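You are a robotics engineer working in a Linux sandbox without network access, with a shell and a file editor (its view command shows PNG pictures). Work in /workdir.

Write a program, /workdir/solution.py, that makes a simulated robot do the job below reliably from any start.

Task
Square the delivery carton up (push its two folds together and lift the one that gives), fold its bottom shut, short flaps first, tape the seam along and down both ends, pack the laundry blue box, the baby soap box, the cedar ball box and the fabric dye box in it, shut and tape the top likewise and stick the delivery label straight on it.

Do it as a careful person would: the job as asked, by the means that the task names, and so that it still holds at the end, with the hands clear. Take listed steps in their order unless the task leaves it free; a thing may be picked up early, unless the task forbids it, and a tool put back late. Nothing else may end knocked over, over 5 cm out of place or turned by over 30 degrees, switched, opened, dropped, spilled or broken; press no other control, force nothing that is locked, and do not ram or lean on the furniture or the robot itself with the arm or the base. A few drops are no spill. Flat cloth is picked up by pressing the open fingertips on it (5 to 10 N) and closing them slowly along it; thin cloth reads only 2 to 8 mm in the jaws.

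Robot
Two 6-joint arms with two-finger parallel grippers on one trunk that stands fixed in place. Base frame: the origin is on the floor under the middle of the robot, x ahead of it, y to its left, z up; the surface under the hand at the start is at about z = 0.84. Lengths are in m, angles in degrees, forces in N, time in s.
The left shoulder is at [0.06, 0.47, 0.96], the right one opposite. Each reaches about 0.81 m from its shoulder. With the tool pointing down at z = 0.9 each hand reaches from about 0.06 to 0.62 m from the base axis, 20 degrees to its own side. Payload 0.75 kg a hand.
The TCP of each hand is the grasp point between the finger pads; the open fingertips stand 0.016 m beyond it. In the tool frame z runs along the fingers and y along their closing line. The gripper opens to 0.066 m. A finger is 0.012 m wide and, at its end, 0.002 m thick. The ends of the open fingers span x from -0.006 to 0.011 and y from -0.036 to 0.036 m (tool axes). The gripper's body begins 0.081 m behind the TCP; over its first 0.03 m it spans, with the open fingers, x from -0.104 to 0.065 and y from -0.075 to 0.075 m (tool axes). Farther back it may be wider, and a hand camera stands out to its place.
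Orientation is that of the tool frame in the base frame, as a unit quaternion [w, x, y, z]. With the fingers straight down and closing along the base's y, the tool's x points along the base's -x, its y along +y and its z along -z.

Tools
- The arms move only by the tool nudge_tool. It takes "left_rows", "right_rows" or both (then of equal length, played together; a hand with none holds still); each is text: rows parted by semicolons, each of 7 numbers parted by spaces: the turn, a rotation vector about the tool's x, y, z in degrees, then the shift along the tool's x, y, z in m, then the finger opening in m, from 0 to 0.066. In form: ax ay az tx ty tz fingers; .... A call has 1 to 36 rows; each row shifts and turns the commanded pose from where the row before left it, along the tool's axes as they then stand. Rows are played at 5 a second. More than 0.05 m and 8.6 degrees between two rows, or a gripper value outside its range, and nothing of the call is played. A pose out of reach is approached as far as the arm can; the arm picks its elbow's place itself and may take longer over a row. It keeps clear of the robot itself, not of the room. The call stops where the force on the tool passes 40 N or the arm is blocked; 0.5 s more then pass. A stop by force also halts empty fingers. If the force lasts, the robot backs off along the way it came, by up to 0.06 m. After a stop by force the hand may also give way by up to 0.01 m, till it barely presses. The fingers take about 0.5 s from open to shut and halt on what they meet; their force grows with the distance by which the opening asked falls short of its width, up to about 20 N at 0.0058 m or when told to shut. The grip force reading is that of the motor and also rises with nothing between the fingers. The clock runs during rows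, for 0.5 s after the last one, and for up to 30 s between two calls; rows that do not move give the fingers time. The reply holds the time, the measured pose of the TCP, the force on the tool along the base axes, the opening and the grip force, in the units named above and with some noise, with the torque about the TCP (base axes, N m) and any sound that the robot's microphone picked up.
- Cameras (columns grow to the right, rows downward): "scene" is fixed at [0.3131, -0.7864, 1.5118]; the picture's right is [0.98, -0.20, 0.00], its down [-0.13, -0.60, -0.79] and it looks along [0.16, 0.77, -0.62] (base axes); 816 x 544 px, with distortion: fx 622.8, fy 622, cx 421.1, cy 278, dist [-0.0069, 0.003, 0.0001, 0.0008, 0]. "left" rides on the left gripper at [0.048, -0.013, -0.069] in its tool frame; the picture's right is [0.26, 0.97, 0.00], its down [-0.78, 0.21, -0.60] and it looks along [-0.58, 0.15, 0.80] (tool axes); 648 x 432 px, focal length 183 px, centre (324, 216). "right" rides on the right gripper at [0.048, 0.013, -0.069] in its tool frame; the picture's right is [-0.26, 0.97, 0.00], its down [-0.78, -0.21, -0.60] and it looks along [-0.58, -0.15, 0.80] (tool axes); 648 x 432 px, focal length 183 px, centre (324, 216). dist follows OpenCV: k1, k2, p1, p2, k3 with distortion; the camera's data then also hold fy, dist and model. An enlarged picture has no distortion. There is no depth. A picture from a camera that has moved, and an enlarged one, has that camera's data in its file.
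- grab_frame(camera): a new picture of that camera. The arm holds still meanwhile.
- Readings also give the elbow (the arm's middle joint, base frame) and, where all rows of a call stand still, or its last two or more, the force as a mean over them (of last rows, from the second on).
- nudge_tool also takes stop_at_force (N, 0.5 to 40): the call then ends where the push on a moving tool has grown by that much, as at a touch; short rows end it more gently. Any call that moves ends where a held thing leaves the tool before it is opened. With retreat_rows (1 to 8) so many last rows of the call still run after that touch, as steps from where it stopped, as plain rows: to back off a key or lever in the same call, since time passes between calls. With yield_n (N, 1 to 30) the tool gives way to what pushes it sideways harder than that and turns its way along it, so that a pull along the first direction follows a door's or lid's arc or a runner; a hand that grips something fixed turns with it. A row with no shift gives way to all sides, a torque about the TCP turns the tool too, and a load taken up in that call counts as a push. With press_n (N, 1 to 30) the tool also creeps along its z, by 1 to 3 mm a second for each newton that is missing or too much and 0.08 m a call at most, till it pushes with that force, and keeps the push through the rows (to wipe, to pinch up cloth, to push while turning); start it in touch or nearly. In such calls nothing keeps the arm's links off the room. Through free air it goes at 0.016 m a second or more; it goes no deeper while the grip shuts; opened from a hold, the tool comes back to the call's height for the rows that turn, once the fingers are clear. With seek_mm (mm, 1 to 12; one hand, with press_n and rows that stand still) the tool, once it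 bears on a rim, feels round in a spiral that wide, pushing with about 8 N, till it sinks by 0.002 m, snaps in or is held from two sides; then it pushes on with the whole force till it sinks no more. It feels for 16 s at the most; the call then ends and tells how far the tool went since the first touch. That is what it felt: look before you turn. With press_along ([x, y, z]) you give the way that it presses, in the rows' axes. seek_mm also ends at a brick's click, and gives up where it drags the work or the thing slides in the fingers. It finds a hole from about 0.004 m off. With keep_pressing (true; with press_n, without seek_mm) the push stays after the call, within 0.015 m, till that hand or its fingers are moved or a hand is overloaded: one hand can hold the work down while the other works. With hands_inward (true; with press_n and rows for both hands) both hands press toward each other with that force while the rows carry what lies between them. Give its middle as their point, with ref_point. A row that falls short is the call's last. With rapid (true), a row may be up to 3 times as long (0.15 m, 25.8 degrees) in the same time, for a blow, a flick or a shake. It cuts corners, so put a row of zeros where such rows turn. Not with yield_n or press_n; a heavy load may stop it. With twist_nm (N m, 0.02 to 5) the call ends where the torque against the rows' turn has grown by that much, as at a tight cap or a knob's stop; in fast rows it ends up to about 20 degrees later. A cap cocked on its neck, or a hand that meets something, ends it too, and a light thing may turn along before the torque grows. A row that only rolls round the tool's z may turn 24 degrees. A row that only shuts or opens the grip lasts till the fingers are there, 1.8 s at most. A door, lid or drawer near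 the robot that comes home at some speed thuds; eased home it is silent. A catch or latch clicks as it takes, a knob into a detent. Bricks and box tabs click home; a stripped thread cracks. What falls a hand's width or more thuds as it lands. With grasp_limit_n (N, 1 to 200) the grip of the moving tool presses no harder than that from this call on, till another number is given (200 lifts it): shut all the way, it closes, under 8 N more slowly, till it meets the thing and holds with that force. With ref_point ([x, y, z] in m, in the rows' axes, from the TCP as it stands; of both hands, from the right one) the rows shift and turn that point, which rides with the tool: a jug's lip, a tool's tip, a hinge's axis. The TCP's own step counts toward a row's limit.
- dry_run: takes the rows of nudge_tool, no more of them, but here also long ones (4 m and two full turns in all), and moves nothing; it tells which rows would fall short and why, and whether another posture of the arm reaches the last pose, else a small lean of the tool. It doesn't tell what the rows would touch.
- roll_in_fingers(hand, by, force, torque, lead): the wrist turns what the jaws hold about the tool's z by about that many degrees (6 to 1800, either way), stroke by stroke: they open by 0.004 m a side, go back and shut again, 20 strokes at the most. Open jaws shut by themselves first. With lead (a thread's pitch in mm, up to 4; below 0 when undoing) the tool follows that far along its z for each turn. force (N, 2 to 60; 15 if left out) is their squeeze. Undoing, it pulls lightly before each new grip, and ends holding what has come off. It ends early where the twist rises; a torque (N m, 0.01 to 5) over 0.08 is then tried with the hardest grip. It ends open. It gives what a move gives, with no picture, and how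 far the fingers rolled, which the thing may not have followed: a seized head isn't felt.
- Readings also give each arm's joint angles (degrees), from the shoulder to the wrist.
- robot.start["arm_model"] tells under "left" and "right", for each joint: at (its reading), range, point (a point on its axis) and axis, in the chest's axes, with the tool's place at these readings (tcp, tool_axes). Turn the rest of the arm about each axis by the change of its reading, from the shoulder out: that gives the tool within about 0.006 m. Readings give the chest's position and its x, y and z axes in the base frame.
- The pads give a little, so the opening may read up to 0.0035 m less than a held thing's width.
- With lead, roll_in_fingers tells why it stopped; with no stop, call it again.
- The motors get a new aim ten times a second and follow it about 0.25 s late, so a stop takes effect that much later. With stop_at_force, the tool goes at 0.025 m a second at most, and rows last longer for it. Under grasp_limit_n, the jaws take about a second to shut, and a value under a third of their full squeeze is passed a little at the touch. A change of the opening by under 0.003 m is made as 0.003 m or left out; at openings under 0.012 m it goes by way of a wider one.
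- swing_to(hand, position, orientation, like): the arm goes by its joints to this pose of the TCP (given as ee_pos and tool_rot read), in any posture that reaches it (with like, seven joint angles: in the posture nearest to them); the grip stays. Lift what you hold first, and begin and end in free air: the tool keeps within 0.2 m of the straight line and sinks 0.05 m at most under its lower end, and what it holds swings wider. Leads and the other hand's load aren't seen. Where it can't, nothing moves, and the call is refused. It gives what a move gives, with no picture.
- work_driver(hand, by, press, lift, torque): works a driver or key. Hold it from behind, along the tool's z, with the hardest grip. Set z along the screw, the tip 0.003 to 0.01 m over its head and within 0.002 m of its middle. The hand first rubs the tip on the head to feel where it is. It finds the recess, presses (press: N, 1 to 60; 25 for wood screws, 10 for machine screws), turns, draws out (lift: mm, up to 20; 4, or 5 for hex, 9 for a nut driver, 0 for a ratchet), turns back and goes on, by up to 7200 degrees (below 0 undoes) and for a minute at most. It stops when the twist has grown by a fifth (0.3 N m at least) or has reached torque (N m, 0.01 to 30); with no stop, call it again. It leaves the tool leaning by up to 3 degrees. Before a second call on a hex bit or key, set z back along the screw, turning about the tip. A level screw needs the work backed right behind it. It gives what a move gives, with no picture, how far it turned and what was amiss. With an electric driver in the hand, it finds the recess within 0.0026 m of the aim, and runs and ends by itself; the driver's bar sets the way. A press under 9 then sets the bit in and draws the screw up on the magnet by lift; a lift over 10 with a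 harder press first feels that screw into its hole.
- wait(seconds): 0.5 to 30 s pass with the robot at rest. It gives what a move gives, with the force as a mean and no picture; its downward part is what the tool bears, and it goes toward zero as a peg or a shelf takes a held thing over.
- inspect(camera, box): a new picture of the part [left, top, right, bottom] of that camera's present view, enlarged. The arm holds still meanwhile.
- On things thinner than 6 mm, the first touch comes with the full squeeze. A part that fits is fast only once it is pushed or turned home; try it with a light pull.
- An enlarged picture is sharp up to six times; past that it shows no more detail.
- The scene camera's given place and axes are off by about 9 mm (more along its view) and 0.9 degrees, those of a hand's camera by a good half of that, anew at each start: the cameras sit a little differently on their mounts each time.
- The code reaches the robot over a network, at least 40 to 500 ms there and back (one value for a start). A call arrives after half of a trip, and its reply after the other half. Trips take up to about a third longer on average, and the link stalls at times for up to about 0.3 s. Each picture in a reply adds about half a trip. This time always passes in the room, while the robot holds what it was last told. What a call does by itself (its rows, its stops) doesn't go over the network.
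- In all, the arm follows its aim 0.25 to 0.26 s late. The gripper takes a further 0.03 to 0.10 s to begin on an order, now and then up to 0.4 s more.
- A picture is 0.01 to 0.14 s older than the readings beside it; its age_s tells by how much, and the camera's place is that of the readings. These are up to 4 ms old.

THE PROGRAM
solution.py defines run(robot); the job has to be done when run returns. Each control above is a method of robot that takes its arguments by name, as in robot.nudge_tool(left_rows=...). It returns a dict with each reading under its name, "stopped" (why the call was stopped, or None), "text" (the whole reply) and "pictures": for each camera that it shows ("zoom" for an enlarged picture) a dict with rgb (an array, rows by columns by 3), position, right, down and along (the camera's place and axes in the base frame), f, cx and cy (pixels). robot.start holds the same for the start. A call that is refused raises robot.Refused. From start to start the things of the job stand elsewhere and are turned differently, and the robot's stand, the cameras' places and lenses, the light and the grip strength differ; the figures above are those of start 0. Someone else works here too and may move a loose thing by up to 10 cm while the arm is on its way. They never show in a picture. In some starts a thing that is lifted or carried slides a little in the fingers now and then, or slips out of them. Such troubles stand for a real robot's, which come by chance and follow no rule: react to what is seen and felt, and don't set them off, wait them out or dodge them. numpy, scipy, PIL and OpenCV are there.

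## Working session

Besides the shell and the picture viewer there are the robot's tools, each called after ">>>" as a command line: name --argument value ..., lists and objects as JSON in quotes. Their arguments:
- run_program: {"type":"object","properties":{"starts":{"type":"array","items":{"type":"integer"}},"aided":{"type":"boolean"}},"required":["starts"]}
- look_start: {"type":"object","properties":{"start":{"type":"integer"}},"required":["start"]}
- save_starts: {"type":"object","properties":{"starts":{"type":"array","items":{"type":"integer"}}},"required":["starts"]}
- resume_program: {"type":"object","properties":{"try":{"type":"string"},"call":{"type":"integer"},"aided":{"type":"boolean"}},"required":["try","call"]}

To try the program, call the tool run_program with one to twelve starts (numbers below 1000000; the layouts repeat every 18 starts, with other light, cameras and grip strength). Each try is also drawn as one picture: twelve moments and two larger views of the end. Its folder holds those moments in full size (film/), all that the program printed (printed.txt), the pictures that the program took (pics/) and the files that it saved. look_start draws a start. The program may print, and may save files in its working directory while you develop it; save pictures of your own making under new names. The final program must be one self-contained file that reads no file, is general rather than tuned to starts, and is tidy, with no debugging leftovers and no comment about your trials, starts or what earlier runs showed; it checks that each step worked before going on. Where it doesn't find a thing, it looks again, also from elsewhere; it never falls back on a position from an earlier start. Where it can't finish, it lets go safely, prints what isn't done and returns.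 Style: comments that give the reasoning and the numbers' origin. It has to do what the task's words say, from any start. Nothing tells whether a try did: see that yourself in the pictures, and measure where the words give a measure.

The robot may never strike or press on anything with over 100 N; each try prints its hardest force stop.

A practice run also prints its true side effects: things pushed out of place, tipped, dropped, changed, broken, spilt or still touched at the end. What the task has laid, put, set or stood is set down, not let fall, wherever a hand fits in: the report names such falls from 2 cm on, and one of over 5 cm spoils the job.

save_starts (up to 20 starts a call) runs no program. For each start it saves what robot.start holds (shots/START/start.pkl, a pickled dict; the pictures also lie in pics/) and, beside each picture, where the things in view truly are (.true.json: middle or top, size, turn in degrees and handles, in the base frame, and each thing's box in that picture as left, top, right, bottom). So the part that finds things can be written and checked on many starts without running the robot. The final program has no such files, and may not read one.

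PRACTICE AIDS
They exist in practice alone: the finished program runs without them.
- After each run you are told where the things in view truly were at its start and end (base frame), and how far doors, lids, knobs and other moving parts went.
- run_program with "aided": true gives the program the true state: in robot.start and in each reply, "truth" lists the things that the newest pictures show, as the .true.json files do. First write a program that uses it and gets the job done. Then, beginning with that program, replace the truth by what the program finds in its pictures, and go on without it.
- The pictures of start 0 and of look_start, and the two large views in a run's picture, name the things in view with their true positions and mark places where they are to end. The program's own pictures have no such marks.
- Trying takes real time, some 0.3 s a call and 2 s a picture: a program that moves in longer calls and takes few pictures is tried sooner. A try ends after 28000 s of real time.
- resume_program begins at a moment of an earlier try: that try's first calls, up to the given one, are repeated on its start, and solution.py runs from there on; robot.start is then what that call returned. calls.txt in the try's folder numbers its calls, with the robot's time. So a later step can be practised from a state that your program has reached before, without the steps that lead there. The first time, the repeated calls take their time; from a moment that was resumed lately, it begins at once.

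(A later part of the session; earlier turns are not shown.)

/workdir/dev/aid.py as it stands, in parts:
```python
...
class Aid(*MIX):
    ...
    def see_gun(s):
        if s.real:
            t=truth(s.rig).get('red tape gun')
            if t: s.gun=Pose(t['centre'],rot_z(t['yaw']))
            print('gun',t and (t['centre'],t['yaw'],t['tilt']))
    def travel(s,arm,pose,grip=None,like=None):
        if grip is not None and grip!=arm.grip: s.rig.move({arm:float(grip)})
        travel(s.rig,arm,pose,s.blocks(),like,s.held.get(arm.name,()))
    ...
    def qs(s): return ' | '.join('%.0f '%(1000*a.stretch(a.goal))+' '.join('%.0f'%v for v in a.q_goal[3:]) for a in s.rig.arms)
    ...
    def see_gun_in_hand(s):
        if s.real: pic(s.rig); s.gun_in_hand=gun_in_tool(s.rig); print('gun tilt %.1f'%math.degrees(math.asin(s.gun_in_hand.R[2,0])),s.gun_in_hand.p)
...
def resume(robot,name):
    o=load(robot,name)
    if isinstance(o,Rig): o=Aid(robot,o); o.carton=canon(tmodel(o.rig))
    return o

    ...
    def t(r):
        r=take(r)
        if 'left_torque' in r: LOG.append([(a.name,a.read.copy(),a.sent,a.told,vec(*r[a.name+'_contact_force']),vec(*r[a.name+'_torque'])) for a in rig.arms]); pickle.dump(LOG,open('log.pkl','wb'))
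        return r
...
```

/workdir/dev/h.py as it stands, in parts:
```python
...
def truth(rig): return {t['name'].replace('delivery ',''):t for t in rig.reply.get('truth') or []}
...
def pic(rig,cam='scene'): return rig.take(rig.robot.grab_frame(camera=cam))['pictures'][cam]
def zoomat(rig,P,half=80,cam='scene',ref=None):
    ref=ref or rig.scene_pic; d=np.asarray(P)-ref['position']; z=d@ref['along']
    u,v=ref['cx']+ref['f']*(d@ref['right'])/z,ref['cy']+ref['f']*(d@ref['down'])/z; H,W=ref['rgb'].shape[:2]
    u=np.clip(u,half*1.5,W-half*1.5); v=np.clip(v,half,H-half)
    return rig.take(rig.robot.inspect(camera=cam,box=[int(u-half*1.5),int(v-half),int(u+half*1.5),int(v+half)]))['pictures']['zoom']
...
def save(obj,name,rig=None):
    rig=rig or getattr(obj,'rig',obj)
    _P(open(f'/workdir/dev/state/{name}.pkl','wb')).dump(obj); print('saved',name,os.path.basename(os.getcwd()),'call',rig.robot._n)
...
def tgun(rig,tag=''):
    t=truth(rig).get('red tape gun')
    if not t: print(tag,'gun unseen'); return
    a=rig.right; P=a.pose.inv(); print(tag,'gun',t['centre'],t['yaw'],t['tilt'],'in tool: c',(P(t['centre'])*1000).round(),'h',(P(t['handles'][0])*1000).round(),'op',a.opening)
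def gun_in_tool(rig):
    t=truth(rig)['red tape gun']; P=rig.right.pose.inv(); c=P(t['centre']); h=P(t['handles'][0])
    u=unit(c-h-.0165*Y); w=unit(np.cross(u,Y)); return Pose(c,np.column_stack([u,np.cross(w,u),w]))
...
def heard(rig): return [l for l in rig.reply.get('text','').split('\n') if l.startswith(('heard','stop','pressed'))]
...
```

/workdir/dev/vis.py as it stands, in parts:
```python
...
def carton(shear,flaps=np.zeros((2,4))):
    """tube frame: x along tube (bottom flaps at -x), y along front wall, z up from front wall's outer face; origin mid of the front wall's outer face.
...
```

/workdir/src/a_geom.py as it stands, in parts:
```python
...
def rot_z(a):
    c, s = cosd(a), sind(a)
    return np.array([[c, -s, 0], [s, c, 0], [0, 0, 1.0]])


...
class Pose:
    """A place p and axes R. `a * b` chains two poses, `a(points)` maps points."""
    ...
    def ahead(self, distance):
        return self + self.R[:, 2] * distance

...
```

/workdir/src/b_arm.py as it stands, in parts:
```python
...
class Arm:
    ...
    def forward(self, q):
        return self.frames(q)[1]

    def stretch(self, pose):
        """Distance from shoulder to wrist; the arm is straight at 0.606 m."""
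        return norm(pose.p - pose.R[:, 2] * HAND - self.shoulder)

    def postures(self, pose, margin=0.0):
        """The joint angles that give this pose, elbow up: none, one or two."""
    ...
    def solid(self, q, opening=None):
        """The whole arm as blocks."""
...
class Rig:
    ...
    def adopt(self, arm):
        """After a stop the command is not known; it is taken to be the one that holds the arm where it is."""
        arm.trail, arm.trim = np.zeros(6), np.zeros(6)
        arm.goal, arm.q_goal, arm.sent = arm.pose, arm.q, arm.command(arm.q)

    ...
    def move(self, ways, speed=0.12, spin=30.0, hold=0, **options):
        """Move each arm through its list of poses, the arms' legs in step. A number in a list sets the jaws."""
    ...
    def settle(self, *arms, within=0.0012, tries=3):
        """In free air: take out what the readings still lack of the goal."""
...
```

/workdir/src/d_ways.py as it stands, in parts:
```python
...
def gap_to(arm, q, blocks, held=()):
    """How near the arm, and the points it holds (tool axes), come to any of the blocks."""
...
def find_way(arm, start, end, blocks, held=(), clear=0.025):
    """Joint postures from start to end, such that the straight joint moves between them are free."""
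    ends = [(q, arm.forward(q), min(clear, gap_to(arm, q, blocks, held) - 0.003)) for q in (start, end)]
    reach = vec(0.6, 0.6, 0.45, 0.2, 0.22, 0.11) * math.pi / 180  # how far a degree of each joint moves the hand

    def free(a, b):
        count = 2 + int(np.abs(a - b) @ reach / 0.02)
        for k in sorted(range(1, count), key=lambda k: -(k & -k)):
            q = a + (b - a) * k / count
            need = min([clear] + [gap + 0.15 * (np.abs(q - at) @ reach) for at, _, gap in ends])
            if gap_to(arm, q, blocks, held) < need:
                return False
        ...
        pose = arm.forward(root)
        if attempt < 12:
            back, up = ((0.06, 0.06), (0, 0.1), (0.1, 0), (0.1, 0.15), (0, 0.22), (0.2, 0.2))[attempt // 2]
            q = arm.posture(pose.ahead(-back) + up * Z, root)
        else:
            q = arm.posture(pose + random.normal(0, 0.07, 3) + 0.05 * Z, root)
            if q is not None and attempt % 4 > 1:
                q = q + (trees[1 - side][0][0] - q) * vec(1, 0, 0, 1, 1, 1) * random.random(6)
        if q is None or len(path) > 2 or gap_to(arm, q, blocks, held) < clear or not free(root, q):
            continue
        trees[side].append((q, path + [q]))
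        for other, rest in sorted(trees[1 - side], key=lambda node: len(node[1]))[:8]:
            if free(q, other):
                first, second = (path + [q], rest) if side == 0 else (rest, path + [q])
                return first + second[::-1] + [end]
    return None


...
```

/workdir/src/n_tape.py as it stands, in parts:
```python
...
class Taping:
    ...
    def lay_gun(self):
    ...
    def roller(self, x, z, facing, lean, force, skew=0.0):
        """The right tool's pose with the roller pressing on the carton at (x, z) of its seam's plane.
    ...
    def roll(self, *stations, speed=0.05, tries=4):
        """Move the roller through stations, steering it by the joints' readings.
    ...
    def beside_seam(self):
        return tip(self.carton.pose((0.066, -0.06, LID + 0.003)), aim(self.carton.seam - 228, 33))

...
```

```bash
cd /workdir; cat dev/h.py dev/aid.py dev/dry.py dev/two.py; cat solution.py
```

```text
import sys,pickle,os,json,glob,time
sys.path.insert(0,'/workdir/src')
for _m in sorted(glob.glob('/workdir/src/[a-z]_*.py')): exec('from %s import *'%os.path.basename(_m)[:-3])
np.set_printoptions(precision=3,suppress=True,linewidth=170)
def truth(rig): return {t['name'].replace('delivery ',''):t for t in rig.reply.get('truth') or []}
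def show(rig,tag,*arms):
    for a in arms or rig.arms:
        print(f'{tag} n={rig.robot._n} {a.name[0]} p={a.pose.p} err={((a.pose.p-a.goal.p)*1000).round(1)} F={a.force.round(0)} op={a.opening}'.replace('  ',' '))
def tcarton(rig,tag=''):
    T=truth(rig); o=[]
    for k,t in T.items():
        if k.startswith('carton') and 'now' in t: o.append(''.join(w[0] for w in k.split()[1:])+'=%.0f'%t['now'])
    c=T.get('carton'); i=T.get('carton inside')
    print(tag,'carton',c and (c['centre'],c['yaw'],c['tilt']),'in',i and (i['top'],i['yaw']),' '.join(sorted(o)))
def tthing(rig,name,tag=''):
    t=truth(rig).get(name); print(tag,name,t and [t.get(k) for k in('centre','yaw','tilt','handles','size')])
def pic(rig,cam='scene'): return rig.take(rig.robot.grab_frame(camera=cam))['pictures'][cam]
def zoomat(rig,P,half=80,cam='scene',ref=None):
    ref=ref or rig.scene_pic; d=np.asarray(P)-ref['position']; z=d@ref['along']
    u,v=ref['cx']+ref['f']*(d@ref['right'])/z,ref['cy']+ref['f']*(d@ref['down'])/z; H,W=ref['rgb'].shape[:2]
    u=np.clip(u,half*1.5,W-half*1.5); v=np.clip(v,half,H-half)
    return rig.take(rig.robot.inspect(camera=cam,box=[int(u-half*1.5),int(v-half),int(u+half*1.5),int(v+half)]))['pictures']['zoom']
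class _P(pickle.Pickler):
    def persistent_id(s,o): return 'robot' if type(o).__name__=='Robot' else None
def save(obj,name,rig=None):
    rig=rig or getattr(obj,'rig',obj)
    _P(open(f'/workdir/dev/state/{name}.pkl','wb')).dump(obj); print('saved',name,os.path.basename(os.getcwd()),'call',rig.robot._n)
def load(robot,name):
    u=type('U',(pickle.Unpickler,),{'persistent_load':lambda s,k:robot})(open(f'/workdir/dev/state/{name}.pkl','rb')); obj=u.load()
    if robot is not None: getattr(obj,'rig',obj).take(robot.start)
    return obj
def loadpic(path):
    d=json.load(open(path.replace('.png','.json'))); d={k:(np.array(v) if isinstance(v,list) else v) for k,v in d.items()}
    d['rgb']=cv2.imread(path)[:,:,::-1].copy(); return d
def rig0(robot):
    rig=Rig(robot); rig.scene_pic=robot.start['pictures']['scene']
    rig.left.error=vec(1.61,-.87,.7,-5.06,.1,.64); rig.right.error=vec(.57,-.93,1.17,-.99,-1.71,-1.75); rig.take(robot.start)
    for a in rig.arms: rig.adopt(a)
    return rig
def tgun(rig,tag=''):
    t=truth(rig).get('red tape gun')
    if not t: print(tag,'gun unseen'); return
    a=rig.right; P=a.pose.inv(); print(tag,'gun',t['centre'],t['yaw'],t['tilt'],'in tool: c',(P(t['centre'])*1000).round(),'h',(P(t['handles'][0])*1000).round(),'op',a.opening)
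def gun_in_tool(rig):
    t=truth(rig)['red tape gun']; P=rig.right.pose.inv(); c=P(t['centre']); h=P(t['handles'][0])
    u=unit(c-h-.0165*Y); w=unit(np.cross(u,Y)); return Pose(c,np.column_stack([u,np.cross(w,u),w]))
def gun_at(p,saz,lam):
    s=rot_z(saz)@X; u=-cosd(lam)*Z-sind(lam)*s; v=-cosd(lam)*s+sind(lam)*Z; R=np.column_stack([u,v,np.cross(u,v)])
    return Pose(np.asarray(p)-R@ROLLER,R)
def tpose(rig):
    """carton frame from truth: x toward left wall, y toward back wall, z toward top; origin = middle of the walls when square"""
    T=truth(rig); F=vec(*T['carton']['centre']); I=vec(*T['carton inside']['top'])
    h=-unit(next(vec(*t['axis']) for k,t in T.items() if k.endswith('wall') and 'axis' in t))
    w=unit((I-F)-h*(h@(I-F))); return Pose(F+w*.0768,np.column_stack([np.cross(w,h),w,h]))
def tshow(rig,tag=''):
    T=truth(rig); o=[]
    for k,t in T.items():
        if k.startswith('carton') and 'now' in t: o.append(''.join(w[0] for w in k.split()[1:])+'=%.0f'%t['now'])
    try: C=tpose(rig); s=f'C={C.p} seam={heading(C.R[:,0]):.0f} h={C.R[:,2].round(2)}'
    except Exception as e: s='?'
    print(tag,f'n={rig.robot._n}',s,' '.join(sorted(o)))
def tmodel(rig,old=None):
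    T=truth(rig); F=vec(*T['carton']['centre']); C=tpose(rig)
    g=lambda k,d: T.get('carton '+k,{}).get('now',d)
    s=g('left wall',g('right wall',180-g('back wall',180-(old.shear if old else 90))))
    fl=[[g(f'{w} {e} flap',old.flaps[j][i] if old else 0) for i,w in enumerate(('front','right','back','left'))] for j,e in enumerate(('bottom','top'))]
    return Carton(Pose(F+C.R@vec(-.075*cosd(s),.00175+.075*sind(s),0),C.R),s,fl)
ROOM0=np.array([span((.29,1.1),(-.9,.9),(.7,.84)),span((-.3,.2),(-.7,.7),(.7,.833)),span((.316,.656),(.029,.249),(.84,.851)),span((.33,.467),(.043,.23),(.84,.889)),
   span((.51,.652),(.082,.202),(.84,.926)),block((.75,-.2,.96),(.02,.5,.34),rot_y(35)),span((.31,.65),(-.575,-.415),(.84,.851))])
GUN0=np.array([span((.31,.62),(-.54,-.40),(.85,.91))])
def room(c=None,gun=True): return np.concatenate([ROOM0]+([GUN0] if gun else [])+([c.blocks()] if c else []))
WN=('front','right','back','left')
def tmodel(rig,old=None):
    T=truth(rig); old=old or getattr(rig,'tc',None)
    g=lambda k,d: T.get('carton '+k,{}).get('now',d)
    s=g('left wall',g('right wall',180-g('back wall',180-(old.shear if old else 90))))
    fl=[[g(f'{w} {e} flap',old.flaps[j][i] if old else 0) for i,w in enumerate(WN)] for j,e in enumerate(('bottom','top'))]
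    c=Carton(Pose(),s,fl); M=c.blocks().mean(1); A=[];B=[];U=[];V=[]; W=list(c.walls())
    for i,w in enumerate(WN):
        for j,n in enumerate((f'carton {w} wall' if i else 'carton',f'carton {w} bottom flap',f'carton {w} top flap')):
            if n in T:
                A.append(M[3*i+j]); B.append(T[n]['centre'])
                if 'axis' in T[n]: U.append(-Z if j==0 else W[i][1]*(-1 if j==1 else 1)); V.append(T[n]['axis'])
    if len(A)<2: return old
    A,B=np.array(A),np.array(B); H=(B-B.mean(0)).T@(A-A.mean(0))+np.array(V).T@np.array(U)*.002
    u,_,vt=np.linalg.svd(H); Rr=u@np.diag([1,1,np.linalg.det(u@vt)])@vt
    c.pose=Pose(B.mean(0)-Rr@A.mean(0),Rr); c.res=np.abs(c.pose(A)-B).max(); rig.tc=c; return c
def tpose(rig): return tmodel(rig).pose
def tshow(rig,tag=''):
    c=tmodel(rig); C=c.pose
    print(tag,f'n={rig.robot._n} C={C.p} seam={heading(C.R[:,0]):.1f} h={C.R[:,2].round(2)} sh={c.shear:.0f} B={c.flaps[0].round()} T={c.flaps[1].round()}'.replace('. ',' '),'RES%.3f'%c.res if c.res>.003 else '')
def flap_point(c,i,end,ang,r,along=0):
    m,t,o,_=list(c.walls())[i]; up=Z if end else -Z
    return c.pose(m+t*along+up*HINGE[i%2]+(up*cosd(ang)-o*sind(ang))*r+(o*cosd(ang)+up*sind(ang))*CARD/2)
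def best_aim(arm,stages,azs,dips,rolls,opening=0,top=4,smax=.585):
    """stages: list of (tip point, blocks for body, blocks for fingers)"""
    out=[]; F=finger_points(opening); F=F[F[:,2]<0]
    for az,dip,roll in itertools.product(azs,dips,rolls):
        Rr=aim(az,dip,roll); P=[tip(p,Rr) for p,_,_ in stages]
        if max(arm.stretch(p) for p in P)>smax: continue
        qs=arm.postures(P[0],8)
        qs=[q for q in qs if all((lambda r: r is not None and np.abs(r-q).max()<45 and abs(r[4])>12)(arm.posture(p,q)) for p in P)]
        if not qs: continue
        gap=min(min(distances(p(arm.body),b).min(),distances(p(F),f).min()+.004) for p,(_,b,f) in zip(P,stages))
        out.append((round(float(gap),4),int(az),int(dip),int(roll),qs[0].round()))
    out.sort(key=lambda t:-t[0]); return out[:top]
def heard(rig): return [l for l in rig.reply.get('text','').split('\n') if l.startswith(('heard','stop','pressed'))]
def canon(c,s=120):
    """relabel so that z is up and x points to azimuth ~s"""
    P,sh,F=c.pose,c.shear,c.flaps.copy()
    if P.R[2,2]<0: P=P*Pose(R=np.diag([1.,-1,-1])); sh=180-sh; F=F[::-1][:,[2,1,0,3]]
    if P.R[:,0]@(rot_z(s)@X)<0: P=P*Pose(R=np.diag([-1.,-1,1])); F=F[:,[2,3,0,1]]
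    return Carton(P,sh,F)
def cshow(rig,tag=''):
    c=canon(tmodel(rig)); C=c.pose
    print(tag,f'n={rig.robot._n} C={C.p} s={heading(C.R[:,0]):.1f} tilt={math.degrees(math.acos(min(1,C.R[2,2]))):.0f} sh={c.shear:.0f} up={c.flaps[1].round()} dn={c.flaps[0].round()}'.replace('. ',' '),*heard(rig)); return c
"""truth-fed stand-in for the perception while the motions are developed"""
from h import *
MIX=[v for k,v in list(globals().items()) if k in('Closing','Taping','Squaring','Packing','Labelling','Turning')]
class Aid(*MIX):
    def __init__(s,robot,rig):
        s.robot,s.rig=robot,rig; s.left,s.right=rig.arms; s.room=ROOM0; s.extra={'gun':GUN0}; s.carton=None; s.held={}
    @property
    def real(s): return bool(s.robot.start)
    gun=Pose((.463,-.471,.88),rot_z(4)); table_edge=.27
    boxes=()
    def blocks(s,without=None): return np.concatenate([s.room,s.carton.blocks()]+([s.gun(GUN_BLOCKS)] if s.gun else [])+[b.blocks() for b in s.boxes if b is not without and not b.holder])
    def see_boxes(s):
        T=truth(s.rig)
        if not s.boxes:
            s.boxes=[Box(n,z,Pose(p,rot_z(-89))) for n,z,p in (('laundry blue box',(.07,.042,.036),(.439,.193,.869)),('baby soap box',(.08,.046,.034),(.442,.083,.868)),('cedar ball box',(.074,.044,.038),(.354,.191,.87)),('fabric dye box',(.066,.04,.032),(.357,.081,.867)))]
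            s.room=np.concatenate([s.room[:3],s.room[5:],[span((.533,.651),(.087,.197),(.84,.926)),span((.509,.62),(.103,.179),(.922,.928))]])
        for b in s.boxes:
            if s.real and b.name in T and not b.holder: b.pose=Pose(T[b.name]['centre'],rot_z(T[b.name]['yaw']))
    def see_held(s,b): s.tbox(b,'held')
    def tbox(s,b,tag):
        if not s.real: return
        t=truth(s.rig).get(b.name)
        if not t: pic(s.rig); t=truth(s.rig).get(b.name)
        if not t: return print(tag,b.name,'unseen')
        P=b.holder.pose*b.in_hand if b.holder else b.pose
        print(tag,b.name[:4],'off',(P.inv()(t['centre'])*1000).round(),'yaw',round(wrap(t['yaw']-heading(P.R[:,0]),180)),'tilt',t['tilt'],'op',[round(a.opening*1000) for a in s.rig.arms],*heard(s.rig))
    def see_gun(s):
        if s.real:
            t=truth(s.rig).get('red tape gun')
            if t: s.gun=Pose(t['centre'],rot_z(t['yaw']))
            print('gun',t and (t['centre'],t['yaw'],t['tilt']))
    def travel(s,arm,pose,grip=None,like=None):
        if grip is not None and grip!=arm.grip: s.rig.move({arm:float(grip)})
        travel(s.rig,arm,pose,s.blocks(),like,s.held.get(arm.name,()))
    def park(s,arm): s.travel(arm,Pose((.27,.16,1.13),aim(-65,45)) if arm is s.left else Pose((.3,-.45,1.12),aim(30,70)))
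    def see_carton(s):
        if s.real or s.carton is None: pic(s.rig); s.carton=canon(tmodel(s.rig))
    def qs(s): return ' | '.join('%.0f '%(1000*a.stretch(a.goal))+' '.join('%.0f'%v for v in a.q_goal[3:]) for a in s.rig.arms)
    def note(s,tag):
        if not s.real: return print(tag,s.qs())
        cshow(s.rig,tag); print('      ',*['%s %s F%.0f op%.0f'%(a.name[0],((a.pose.p-a.goal.p)*1000).round(),norm(a.force),a.opening*1000) for a in s.rig.arms])
    def see_gun_in_hand(s):
        if s.real: pic(s.rig); s.gun_in_hand=gun_in_tool(s.rig); print('gun tilt %.1f'%math.degrees(math.asin(s.gun_in_hand.R[2,0])),s.gun_in_hand.p)
    def look(s,tag):
        g=s.rig; R=s.right
        if not s.real: return print('%.3f %.3f'%tag[:2],s.qs(),'gap %.0f'%(1000*gap_to(R,R.q,s.left.solid(s.left.q),s.held['right'])))
        G=s.gun_in_hand; c=canon(tmodel(g)); Gn=gun_in_tool(g) if 'red tape gun' in truth(g) else G; ro=c.pose.inv()((R.pose*Gn)(ROLLER))-vec(0,0,LID); d=s.carton.pose.inv()*c.pose
        mm=lambda v:(np.asarray(v)*1000).round().astype(int); Ci=s.carton.pose.inv()
        print(*mm((tag[0],tag[1]-LID)),'dC',mm(d.p),'ro',mm(ro),'rd',mm(Ci(tag[2])-LID*Z),'miss',mm(Ci.R@tag[3]),'st',mm(Ci.R@s.steer),'piv%.0f'%math.degrees(math.asin(Gn.R[2,0])),*[h[7:] for h in heard(g)])
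def resume(robot,name):
    o=load(robot,name)
    if isinstance(o,Rig): o=Aid(robot,o); o.carton=canon(tmodel(o.rig))
    return o

LOG=[]
def logging(rig):
    take=rig.take
    def t(r):
        r=take(r)
        if 'left_torque' in r: LOG.append([(a.name,a.read.copy(),a.sent,a.told,vec(*r[a.name+'_contact_force']),vec(*r[a.name+'_torque'])) for a in rig.arms]); pickle.dump(LOG,open('log.pkl','wb'))
        return r
    rig.take=t
"""kinematic dry run of solution.py from a saved state: catches reach errors; prints nothing of the program unless -v"""
import sys,io,contextlib,traceback; sys.path.insert(0,'/workdir/dev')
import h; from h import *
class Robot:
    _n=0; start={}
    class Refused(Exception): pass
    def __getattr__(s,k):
        if k.startswith('__'): raise AttributeError(k)
        def f(**kw):
            s._n+=1; return {'stopped':None,'text':'','pictures':{c:h._scene for c in('scene','left','right','zoom')},'dry':1}
        return f
h._scene=loadpic('/workdir/start0/pics/000_scene.png')
_take=Rig.take; last={}
def take(s,r):
    if 'left_ee_pos' in r: return _take(s,r)
    r=dict(r,truth=s.reply.get('truth')); s.reply=r
    for a in s.arms: a.q=a.q_goal; a.pose=a.goal; a.read=a.q-a.error; a.opening=a.grip
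    last['g']=s; return r
Rig.take=take
_swing=Rig.swing
def swing(s,*a,**k): _swing(s,*a,**k); take(s,s.reply)
Rig.swing=swing
import aid
_init=aid.resume
def res(r,n): last['j']=_init(r,n); return last['j']
aid.resume=res
_play=Rig.play; _rows=Rig.rows
def rows(s,arm,*a):
    out=_rows(s,arm,*a); j=last.get('j')
    if j:
        o=s.arms[arm is s.left]; H=j.held.get(arm.name,()); B=o.solid(o.q_goal)
        if o is s.right and len(j.held.get('right',())) and j.gun is None: B=np.concatenate([B,(o.goal*j.gun_in_hand)(GUN_BLOCKS)])
        m=last.setdefault('m',[1,1,1,0]); m[0]=min(m[0],gap_to(arm,arm.q_goal,B,H)); m[1]=min(m[1],gap_to(arm,arm.q_goal,j.room,H))
        m[2]=min(m[2],distances(arm.goal(arm.body),j.carton.blocks()).min()); m[3]=max(m[3],arm.stretch(arm.goal))
    return out
def play(s,*a):
    last['m']=[1,1,1,0]; out=_play(s,*a); m=last['m']
    if m[0]<.014 or m[1]<.008 or m[2]<.004 or m[3]>.57:
        f=[x for x in traceback.extract_stack() if 'b_arm' not in x.filename and 'dry' not in x.filename][-2:]
        print('NEAR',*['%s:%d'%(x.name,x.lineno) for x in f],'arms %.0f room %.0f carton %.0f stretch %.0f'%tuple(1000*x for x in m),file=sys.stderr)
    return out
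Rig.rows=rows; Rig.play=play
h.save=aid.save=lambda *a,**k:None
h.pic=aid.pic=lambda *a,**k:h._scene
ns={}; buf=io.StringIO()
try:
    with contextlib.redirect_stdout(sys.stdout if '-v' in sys.argv else buf):
        exec(compile(open('/workdir/solution.py').read(),'solution.py','exec'),ns); ns['run'](Robot())
    print('dry ok')
except Exception as e:
    tb=[f for f in traceback.extract_tb(e.__traceback__)]
    print('DRY FAIL',repr(e),[(f.filename.split('/')[-1],f.lineno) for f in tb[1:]])
    if last: print([a.q.round() for a in last['g'].arms])
import glob,cv2,numpy as np,sys
run=sorted(glob.glob('/workdir/runs/*'),key=lambda p:int(p.split('/')[-1].split('_')[0]))[-1]; ims=[]
for a in sys.argv[1:]:
    cam,k=(a.split(':')+['-1'])[:2]; im=cv2.imread(sorted(glob.glob(f'{run}/pics/*_{cam}.png'))[int(k)])
    if cam=='scene': im=im[112:544,100:748]
    ims.append(cv2.resize(im,(510,340),interpolation=cv2.INTER_AREA))
cv2.imwrite('/tmp/m.png',(255*(np.hstack(ims)/255.)**.75).astype(np.uint8))
import sys; sys.path.insert(0,'/workdir/dev')
from aid import *
def run(robot):
    j=resume(robot,'tcreased'); g=j.rig; L,R=g.arms; C0=j.carton.pose; j.boxes=()
    look=j.look; j.look=lambda t:None
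    j.take_gun(); pic(g); tgun(g,'lifted')
    if R.opening>.015: return
    j.hold_lid(.055); j.tape_first_wall(); j.tape_lid(); del j.look; save(j,'tlid')
    def st(tag):
        if not j.real: return
        G=R.pose*gun_in_tool(g); u=C0.R.T@G.R[:,0]; ro=C0.inv()(G(ROLLER))
        print(tag,'piv %.1f'%math.degrees(math.asin(gun_in_tool(g).R[2,0])),'theta %.1f'%math.degrees(math.asin(u[1])),(ro*1000).round(),*heard(g))
    j.look=lambda t:None
    j.roll((END, LID + 0.005, 15, 50, 0, 2), (END + 0.004, LID + 0.003, 55, 75, 0, 5), tries=1)
    for skew,zs in ((12,(.012,.03,.051)),(10,(.012,)),(8,(.012,)),(6,(.012,)),(4,(.012,)),(0,(.012,)),(-4,(.012,))):
        j.roll((END + 0.006, LID - 0.012, 90, 85, 0, skew)); st(f'skew {skew} free')
        for F in (2,4,6):
            j.roll((END, LID - .012, 90, 85, F, skew),tries=1,speed=.03); st(f'   F{F}')
        for z in zs[1:]: j.roll((END, LID - z, 90, 85, 5.5, skew),tries=1,speed=.03); st(f'   z{z}')
        j.roll((END + 0.006, LID - zs[-1], 90, 85, 0, skew),tries=1)
```

```bash
cd /workdir; cat > solution.py <<'E'
import sys; sys.path.insert(0,'/workdir/dev')
from aid import *
def run(robot):
    j=resume(robot,'tlid'); g=j.rig; L,R=g.arms; C0=j.carton.pose
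    def st(tag):
        if not j.real: return print(tag,j.qs(),'gap %.0f'%(1000*gap_to(R,R.q,L.solid(L.q),j.held['right'])))
        G=R.pose*gun_in_tool(g); u=C0.R.T@G.R[:,0]; ro=C0.inv()(G(ROLLER))
        print(tag,'piv %.1f'%math.degrees(math.asin(gun_in_tool(g).R[2,0])),'theta %.1f'%math.degrees(math.asin(u[1])),(ro*1000).round(),*heard(g))
    j.look=lambda t:st('   .')
    j.roll((END, LID + 0.005, 15, 50, 0, 0), (END + 0.004, LID + 0.003, 55, 75, 0, 0), tries=1)
    for k in range(2):
        j.roll((END + 0.006, LID - 0.008, 90, 85, 0, 0)); st('free')
        j.roll(*[(END, z, 90, 85, 5.5, 0) for z in (LID - 0.012, LID - 0.03, TAIL)], speed=0.03)
        j.roll((END + 0.008, TAIL, 90, 85, 0, 0),(END + 0.008, LID-.012, 90, 85, 0, 0),tries=1)
        j.see_gun_in_hand()
    off = j.roller(END, LID-.012, 90, 85, 0, 0)
    g.move({R: [off + C0.R @ vec(0.035, 0.02, 0.0)]}, speed=0.08); st('a')
    g.move({R: [off + C0.R @ vec(0.055, 0.065, 0.09)]}, speed=0.08); st('b')
    beside = j.beside_seam()
    g.move({L: [beside + 0.015 * Z, beside + C0.R @ vec(0.05, -0.01, 0.04)]})
    pic(g,'left'); j.lay_gun(); pic(g); tgun(g,'laid'); j.see_gun(); save(j,'ttaped')
E
python3 dev/dry.py -v
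```

```text
   . 503 -63 54 95 | 503 81 -54 58 gap 33
   . 503 -63 54 95 | 536 79 -60 38 gap 32
   . 503 -63 54 95 | 544 77 -62 33 gap 38
free 503 -63 54 95 | 544 77 -62 33 gap 38
   . 503 -63 54 95 | 533 75 -62 34 gap 33
   . 503 -63 54 95 | 532 75 -62 34 gap 33
   . 503 -63 54 95 | 532 73 -63 37 gap 32
   . 503 -63 54 95 | 533 72 -63 39 gap 36
   . 503 -63 54 95 | 545 74 -63 38 gap 45
   . 503 -63 54 95 | 545 76 -62 33 gap 40
   . 503 -63 54 95 | 543 77 -62 33 gap 39
free 503 -63 54 95 | 543 77 -62 33 gap 39
   . 503 -63 54 95 | 532 75 -62 34 gap 33
   . 503 -63 54 95 | 532 74 -62 34 gap 33
   . 503 -63 54 95 | 532 73 -63 37 gap 32
   . 503 -63 54 95 | 533 72 -63 39 gap 36
   . 503 -63 54 95 | 545 74 -63 38 gap 44
   . 503 -63 54 95 | 545 76 -62 33 gap 40
a 503 -63 54 95 | 557 80 -64 29 gap 58
b 503 -63 54 95 | 566 86 -68 16 gap 60
laid gun [0.285, -0.022, 1.104] -56.0 88 in tool: c [ -87.  508. -167.] h [ -60.  558. -242.] op 0.05
dry okNEAR run:21 lay_gun:75 arms 60 room -1 carton 209 stretch 220
```

>>> resume_program --try "081_start0" --call 419 --aided true

```text
start 0: the program crashed; ended at 790 s after 22 calls; force stops 1, the hardest at 40 N; side effects: pc gun is still touched; picture: runs/082_start0/film.png
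truly, at the start (base frame, m): laundry blue box middle [0.439, 0.193, 0.869], turned -89.0 degrees; delivery carton inside top [0.4, -0.115, 0.918], turned -90.0 degrees; baby soap box middle [0.442, 0.083, 0.868], turned -89.0 degrees; cedar ball box middle [0.354, 0.191, 0.87], turned -89.0 degrees; fabric dye box middle [0.357, 0.081, 0.867], turned -89.0 degrees; delivery label middle [0.566, 0.141, 0.926], turned -89.0 degrees; delivery carton left bottom flap middle [0.36, -0.08, 0.848], turned to 0.0 degrees (shut 90.0, open 0.0); goods board middle [0.486, 0.139, 0.845], turned -89.0 degrees; delivery carton front bottom flap middle [0.356, -0.115, 0.842], turned to 0.0 degrees (shut 90.0, open 0.0); delivery carton left wall middle [0.445, -0.08, 0.848], turned to 2.0 degrees (shut 90.0, open 0.0); delivery carton back bottom flap middle [0.356, -0.265, 0.851], turned to 0.0 degrees (shut 90.0, open 0.0); label feeder middle [0.592, 0.142, 0.888], turned -89.0 degrees; delivery carton right bottom flap middle [0.36, -0.3, 0.844], turned to -0.0 degrees (shut 90.0, open 0.0); delivery carton back wall middle [0.445, -0.265, 0.851], turned to 178.0 degrees (shut 90.0, open 0.0); delivery carton left top flap middle [0.53, -0.08, 0.848], turned to 0.0 degrees (shut 90.0, open 0.0); delivery carton front top flap middle [0.534, -0.115, 0.842], turned to 0.0 degrees (shut 90.0, open 0.0)
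truly, at the end (base frame, m): delivery carton middle [0.3, -0.18, 0.892], turned 124.0 degrees; delivery label middle [0.566, 0.142, 0.926], turned -89.0 degrees; delivery carton right top flap middle [0.322, -0.072, 0.939], turned to 89.9 degrees (shut 90.0, open 0.0); red tape gun middle [0.059, 0.074, 1.104], turned -58.0 degrees; delivery carton right wall middle [0.299, -0.042, 0.892], turned to 87.6 degrees (shut 90.0, open 0.0); delivery carton back top flap middle [0.392, -0.11, 0.943], turned to 90.2 degrees (shut 90.0, open 0.0); delivery carton back wall middle [0.424, -0.089, 0.892], turned to 92.4 degrees (shut 90.0, open 0.0); delivery carton front top flap middle [0.332, -0.158, 0.943], turned to 90.2 degrees (shut 90.0, open 0.0); delivery carton left top flap middle [0.402, -0.196, 0.939], turned to 89.9 degrees (shut 90.0, open 0.0); goods board middle [0.486, 0.139, 0.845], turned -89.0 degrees; delivery carton left wall middle [0.425, -0.227, 0.892], turned to 87.6 degrees (shut 90.0, open 0.0); label feeder middle [0.592, 0.142, 0.888], turned -89.0 degrees
truly, parts that move: delivery carton left bottom flap turns from 90 (shut) to 0 (open) degrees: 0 at the start, 0 to 0 on the way, 0 at the end; delivery carton front bottom flap turns from 90 (shut) to 0 (open) degrees: 0 at the start, 0 to 0 on the way, 0 at the end; delivery carton left wall turns from 90 (shut) to 0 (open) degrees: 2 at the start, 2 to 87.6 on the way, 87.6 at the end; delivery carton back bottom flap turns from 90 (shut) to 0 (open) degrees: 0 at the start, 0 to 0 on the way, 0 at the end; delivery carton right bottom flap turns from 90 (shut) to 0 (open) degrees: -0 at the start, -0 to -0 on the way, -0 at the end; delivery carton back wall turns from 90 (shut) to 0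 (open) degrees: 178 at the start, 92.4 to 178 on the way, 92.4 at the end; delivery carton left top flap turns from 90 (shut) to 0 (open) degrees: 0 at the start, 0 to 90 on the way, 89.9 at the end; delivery carton front top flap turns from 90 (shut) to 0 (open) degrees: 0 at the start, 0 to 90.3 on the way, 90.2 at the end
   . piv 1.4 theta 0.7 [125.   1.  62.]
   . piv 1.1 theta 0.9 [132.   1.  57.]
   . piv 1.7 theta 0.4 [135.  -2.  39.]
free piv 1.7 theta 0.4 [135.  -2.  39.]
   . piv 1.1 theta 0.4 [126.   2.  39.] heard: rip
   . piv 1.3 theta 0.0 [126.   1.  39.]
   . piv -1.4 theta 2.3 [126.  10.  23.] heard: rip
   . piv -5.5 theta 6.4 [127.  26.  -2.]
   . piv -6.2 theta 8.1 [137.  29. -11.]
   . piv -6.0 theta 8.1 [141.  29.  30.]
gun tilt -6.0 [-0.069  0.014 -0.06 ]
   . piv -6.2 theta 0.6 [132.  -1.  45.]
free piv -6.2 theta 0.6 [132.  -1.  45.]
   . piv -6.2 theta -0.8 [126.  -0.  46.] heard: rip
   . piv -5.4 theta -2.1 [126.  -1.  30.] heard: rip
   . piv -5.6 theta -1.6 [126.  -0.   7.] heard: rip
   . piv -6.1 theta 0.1 [135.  -2.  -3.]
   . piv -6.0 theta 0.2 [135.  -0.  39.]
gun tilt -6.0 [-0.069  0.014 -0.06 ]
a piv -6.1 theta 0.1 [162.  23.  37.]
b piv -5.7 theta 0.1 [182.  67. 126.] heard: snap
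Traceback (most recent call last):
  File "solution.py", line 21, in run
    pic(g,'left'); j.lay_gun(); pic(g); tgun(g,'laid'); j.see_gun(); save(j,'ttaped')
                   ~~~~~~~~~^^
  File "/workdir/src/n_tape.py", line 72, in lay_gun
    self.travel(right, deep + 0.1 * Z, like=vec(0, 0, 90, 0, 90, 0))
    ~~~~~~~~~~~^^^^^^^^^^^^^^^^^^^^^^^^^^^^^^^^^^^^^^^^^^^^^^^^^^^^^
  File "/workdir/dev/aid.py", line 34, in travel
    travel(s.rig,arm,pose,s.blocks(),like,s.held.get(arm.name,()))
    ~~~~~~^^^^^^^^^^^^^^^^^^^^^^^^^^^^^^^^^^^^^^^^^^^^^^^^^^^^^^^^
  File "/workdir/src/d_ways.py", line 73, in travel
    rig.swing(arm, q)
    ~~~~~~~~~^^^^^^^^
  File "/workdir/src/b_arm.py", line 220, in swing
    raise Trouble(f'the {arm.name} arm was stopped on its way: {reply["stopped"]}')
a_geom.Trouble: the right arm was stopped on its way: stopped (right hand): the force on the tool passed its limit at 40 N (the readings are from after the stop); the commanded pose is now the measured one
```

```bash
cd /workdir; tail -4 runs/082_start0/calls.txt | cut -c1-330; ls runs/082_start0/film runs/082_start0/pics; python3 dev/two.py left scene
```

```text
438 781.0 s nudge_tool
439 782.8 s nudge_tool
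440 782.9 s grab_frame
441 790.2 s swing_to
runs/082_start0/film:
00_693s.png
01_693s.png
02_730s.png
03_730s.png
04_770s.png
05_770s.png
06_770s.png
07_770s.png
08_778s.png
09_778s.png
10_790s.png
11_790s.png

runs/082_start0/pics:
491_scene.json
491_scene.png
498_scene.json
498_scene.png
502_left.json
502_left.png
```

View /workdir/runs/082_start0/film.png

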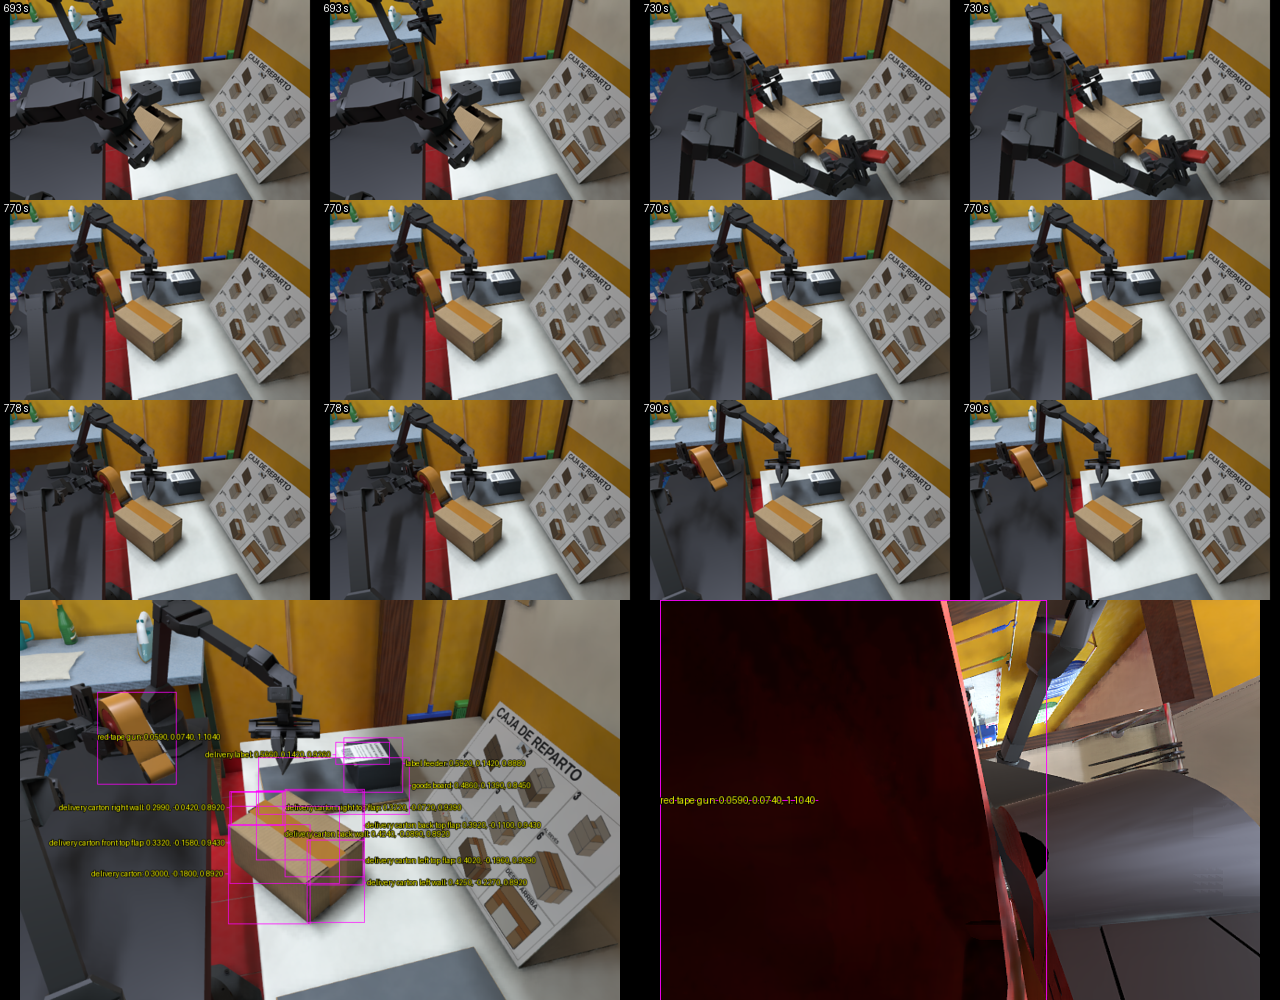

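View /tmp/m.png

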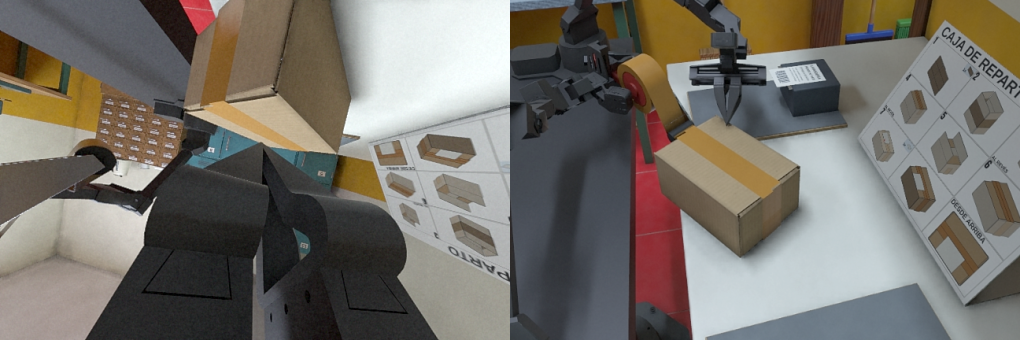

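```bash
cd /workdir
python3 - <<'E'
import re
s=open('src/d_ways.py').read()
s=s.replace("""    reach = vec(0.6,""","""    farthest = max([REACH] + [arm.stretch(pose) + 0.002 for _, pose, _ in ends])
    reach = vec(0.6,""")
s=s.replace("""        if q is None or len(path) > 2 or gap_to(arm, q, blocks, held) < clear or not free(root, q):
            continue""","""        if (q is None or len(path) > 2 or arm.stretch(arm.forward(q)) > farthest
                or gap_to(arm, q, blocks, held) < clear or not free(root, q)):
            continue""")
open('src/d_ways.py','w').write(s)
E
cat > solution.py <<'E'
import sys; sys.path.insert(0,'/workdir/dev')
from aid import *
def run(robot):
    j=resume(robot,'tlid'); g=j.rig; L,R=g.arms; C0=j.carton.pose
    for a in g.arms: g.adopt(a)
    if j.real:
        pic(g,'right'); j.see_gun_in_hand(); zoomat(g,(.72,-.37,.9),50)
        g.move({R:R.goal+vec(.03,-.1,.05)})
        j.lay_gun(); pic(g); tgun(g,'laid'); j.see_gun(); print(truth(g)['label']); print(truth(g).get('label feeder')); save(j,'ttaped')
        zoomat(g,(.56,.14,.926),40)
E

```

```text
(no output)
```

>>> resume_program --try "082_start0" --call 440 --aided true

```text
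start 0: the program ran to its end; ended at 812 s after 18 calls; force stops 0; side effects: none; picture: runs/083_start0/film.png
truly, at the start (base frame, m): laundry blue box middle [0.439, 0.193, 0.869], turned -89.0 degrees; delivery carton inside top [0.4, -0.115, 0.918], turned -90.0 degrees; baby soap box middle [0.442, 0.083, 0.868], turned -89.0 degrees; cedar ball box middle [0.354, 0.191, 0.87], turned -89.0 degrees; fabric dye box middle [0.357, 0.081, 0.867], turned -89.0 degrees; delivery label middle [0.566, 0.141, 0.926], turned -89.0 degrees; delivery carton left bottom flap middle [0.36, -0.08, 0.848], turned to 0.0 degrees (shut 90.0, open 0.0); goods board middle [0.486, 0.139, 0.845], turned -89.0 degrees; delivery carton front bottom flap middle [0.356, -0.115, 0.842], turned to 0.0 degrees (shut 90.0, open 0.0); delivery carton left wall middle [0.445, -0.08, 0.848], turned to 2.0 degrees (shut 90.0, open 0.0); delivery carton back bottom flap middle [0.356, -0.265, 0.851], turned to 0.0 degrees (shut 90.0, open 0.0); label feeder middle [0.592, 0.142, 0.888], turned -89.0 degrees; delivery carton right bottom flap middle [0.36, -0.3, 0.844], turned to -0.0 degrees (shut 90.0, open 0.0); delivery carton back wall middle [0.445, -0.265, 0.851], turned to 178.0 degrees (shut 90.0, open 0.0); delivery carton left top flap middle [0.53, -0.08, 0.848], turned to 0.0 degrees (shut 90.0, open 0.0); delivery carton front top flap middle [0.534, -0.115, 0.842], turned to 0.0 degrees (shut 90.0, open 0.0)
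truly, at the end (base frame, m): delivery carton middle [0.3, -0.18, 0.892], turned 124.0 degrees; delivery label middle [0.566, 0.142, 0.926], turned -89.0 degrees; delivery carton right top flap middle [0.322, -0.072, 0.939], turned to 89.9 degrees (shut 90.0, open 0.0); red tape gun middle [0.325, -0.513, 0.88], turned 7.0 degrees; delivery carton right wall middle [0.299, -0.042, 0.892], turned to 87.6 degrees (shut 90.0, open 0.0); delivery carton back top flap middle [0.392, -0.11, 0.943], turned to 90.2 degrees (shut 90.0, open 0.0); delivery carton back wall middle [0.424, -0.089, 0.892], turned to 92.4 degrees (shut 90.0, open 0.0); delivery carton front top flap middle [0.332, -0.158, 0.943], turned to 90.2 degrees (shut 90.0, open 0.0); delivery carton left top flap middle [0.402, -0.196, 0.939], turned to 89.9 degrees (shut 90.0, open 0.0); goods board middle [0.486, 0.139, 0.845], turned -89.0 degrees; tape gun board middle [0.463, -0.473, 0.845], turned -86.0 degrees; delivery carton left wall middle [0.425, -0.227, 0.892], turned to 87.6 degrees (shut 90.0, open 0.0); label feeder middle [0.592, 0.142, 0.888], turned -89.0 degrees
truly, parts that move: delivery carton left bottom flap turns from 90 (shut) to 0 (open) degrees: 0 at the start, 0 to 0 on the way, 0 at the end; delivery carton front bottom flap turns from 90 (shut) to 0 (open) degrees: 0 at the start, 0 to 0 on the way, 0 at the end; delivery carton left wall turns from 90 (shut) to 0 (open) degrees: 2 at the start, 2 to 87.6 on the way, 87.6 at the end; delivery carton back bottom flap turns from 90 (shut) to 0 (open) degrees: 0 at the start, 0 to 0 on the way, 0 at the end; delivery carton right bottom flap turns from 90 (shut) to 0 (open) degrees: -0 at the start, -0 to -0 on the way, -0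 at the end; delivery carton back wall turns from 90 (shut) to 0 (open) degrees: 178 at the start, 92.4 to 178 on the way, 92.4 at the end; delivery carton left top flap turns from 90 (shut) to 0 (open) degrees: 0 at the start, 0 to 90 on the way, 89.9 at the end; delivery carton front top flap turns from 90 (shut) to 0 (open) degrees: 0 at the start, 0 to 90.3 on the way, 90.2 at the end
gun tilt -5.7 [-0.068  0.015 -0.06 ]
laid gun [0.325, -0.513, 0.88] 7.0 0 in tool: c [-76.  15.  56.] h [18. -3. 57.] op 0.0498
gun ([0.325, -0.513, 0.88], 7.0, 0)
{'name': 'delivery label', 'centre': [0.566, 0.142, 0.926], 'size': [0.076, 0.114, 0.0], 'yaw': -89.0, 'tilt': 0, 'foot_top_z': [0.925, 0.927]}
{'name': 'label feeder', 'centre': [0.592, 0.142, 0.888], 'size': [0.12, 0.118, 0.075], 'yaw': -89.0, 'tilt': 0, 'foot_top_z': [0.851, 0.926]}
saved ttaped 083_start0 call 18
```

```bash
cd /workdir; ls runs/083_start0/pics; tail -1 runs/083_start0/calls.txt; python3 dev/two.py right zoom:0 zoom:1
```

```text
503_left.json
503_left.png
504_right.json
504_right.png
505_scene.json
505_scene.png
506_zoom.json
506_zoom.png
520_scene.json
520_scene.png
521_zoom.json
521_zoom.png
456 812.0 s inspect
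```

View /tmp/m.png

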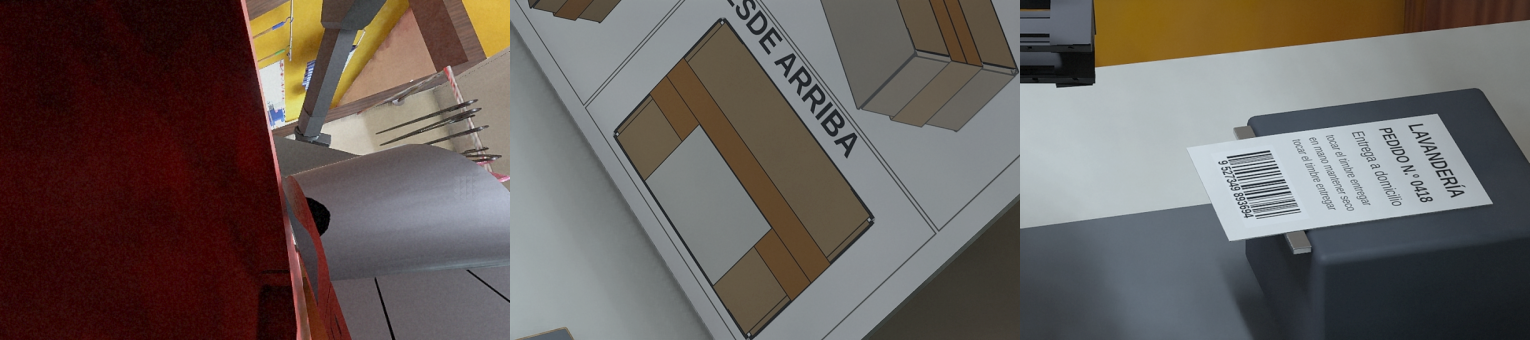

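```bash
cd /workdir; cat > solution.py <<'E'
import sys; sys.path.insert(0,'/workdir/dev')
from aid import *
def tl(j,tag):
    if not j.real: return print(tag,j.qs())
    T=truth(j.rig); t=T.get('label'); L=j.left
    print(tag,t and (t['centre'],t['yaw'],t['tilt'],t['size'],t['foot_top_z']),'tip',L.pose.ahead(TIP).p,'op',L.opening,*heard(j.rig),[k for k in T if 'label' in k])
def run(robot):
    j=resume(robot,'ttaped'); g=j.rig; L,R=g.arms
    j.label=Pose((.566,.142,.926),rot_z(1))
    at=tip(j.label((-.057+.013,0,0)),aim(1,15,90))
    print([q.round() for q in L.postures(at)])
    j.travel(L,at-j.label.R[:,0]*.035+.01*Z,.02)
    g.move({L:at-j.label.R[:,0]*.022}); g.settle(L); pic(g,'left'); tl(j,'before')
    g.move({L:at},speed=.04); g.settle(L,tries=1)
    g.move({L:0.},hold=2); zoomat(g,(.53,.14,.926),50); tl(j,'shut')
    g.move({L:at+vec(-.01,0,.02)},speed=.03); zoomat(g,(.53,.14,.926),50); tl(j,'up')
    g.move({L:at+vec(-.07,0,.05)},speed=.04); zoomat(g,(.5,.14,.95),50); tl(j,'up2')
    g.move({L:at+vec(-.15,0,.1)},speed=.06); zoomat(g,(.42,.14,1.),50); pic(g,'left'); tl(j,'up3')
    save(j,'lheld')
E
python3 dev/dry.py -v
```

```text
[array([-53.,  30., 104., 105.,  54., -44.]), array([-53.,  30., 104., -75., -54., 136.])]
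before 406 -76 -56 135 | 269 0 66 -25
shut 419 -75 -54 136 | 269 0 66 -25
up 414 -77 -54 139 | 269 0 66 -25
up2 386 -84 -59 142 | 269 0 66 -25
up3 369 -94 -68 149 | 269 0 66 -25
dry okNEAR run:14 arms 60 room 4 carton 27 stretch 419
NEAR run:15 arms 60 room -2 carton 29 stretch 419
NEAR run:16 arms 60 room 1 carton 29 stretch 417
```

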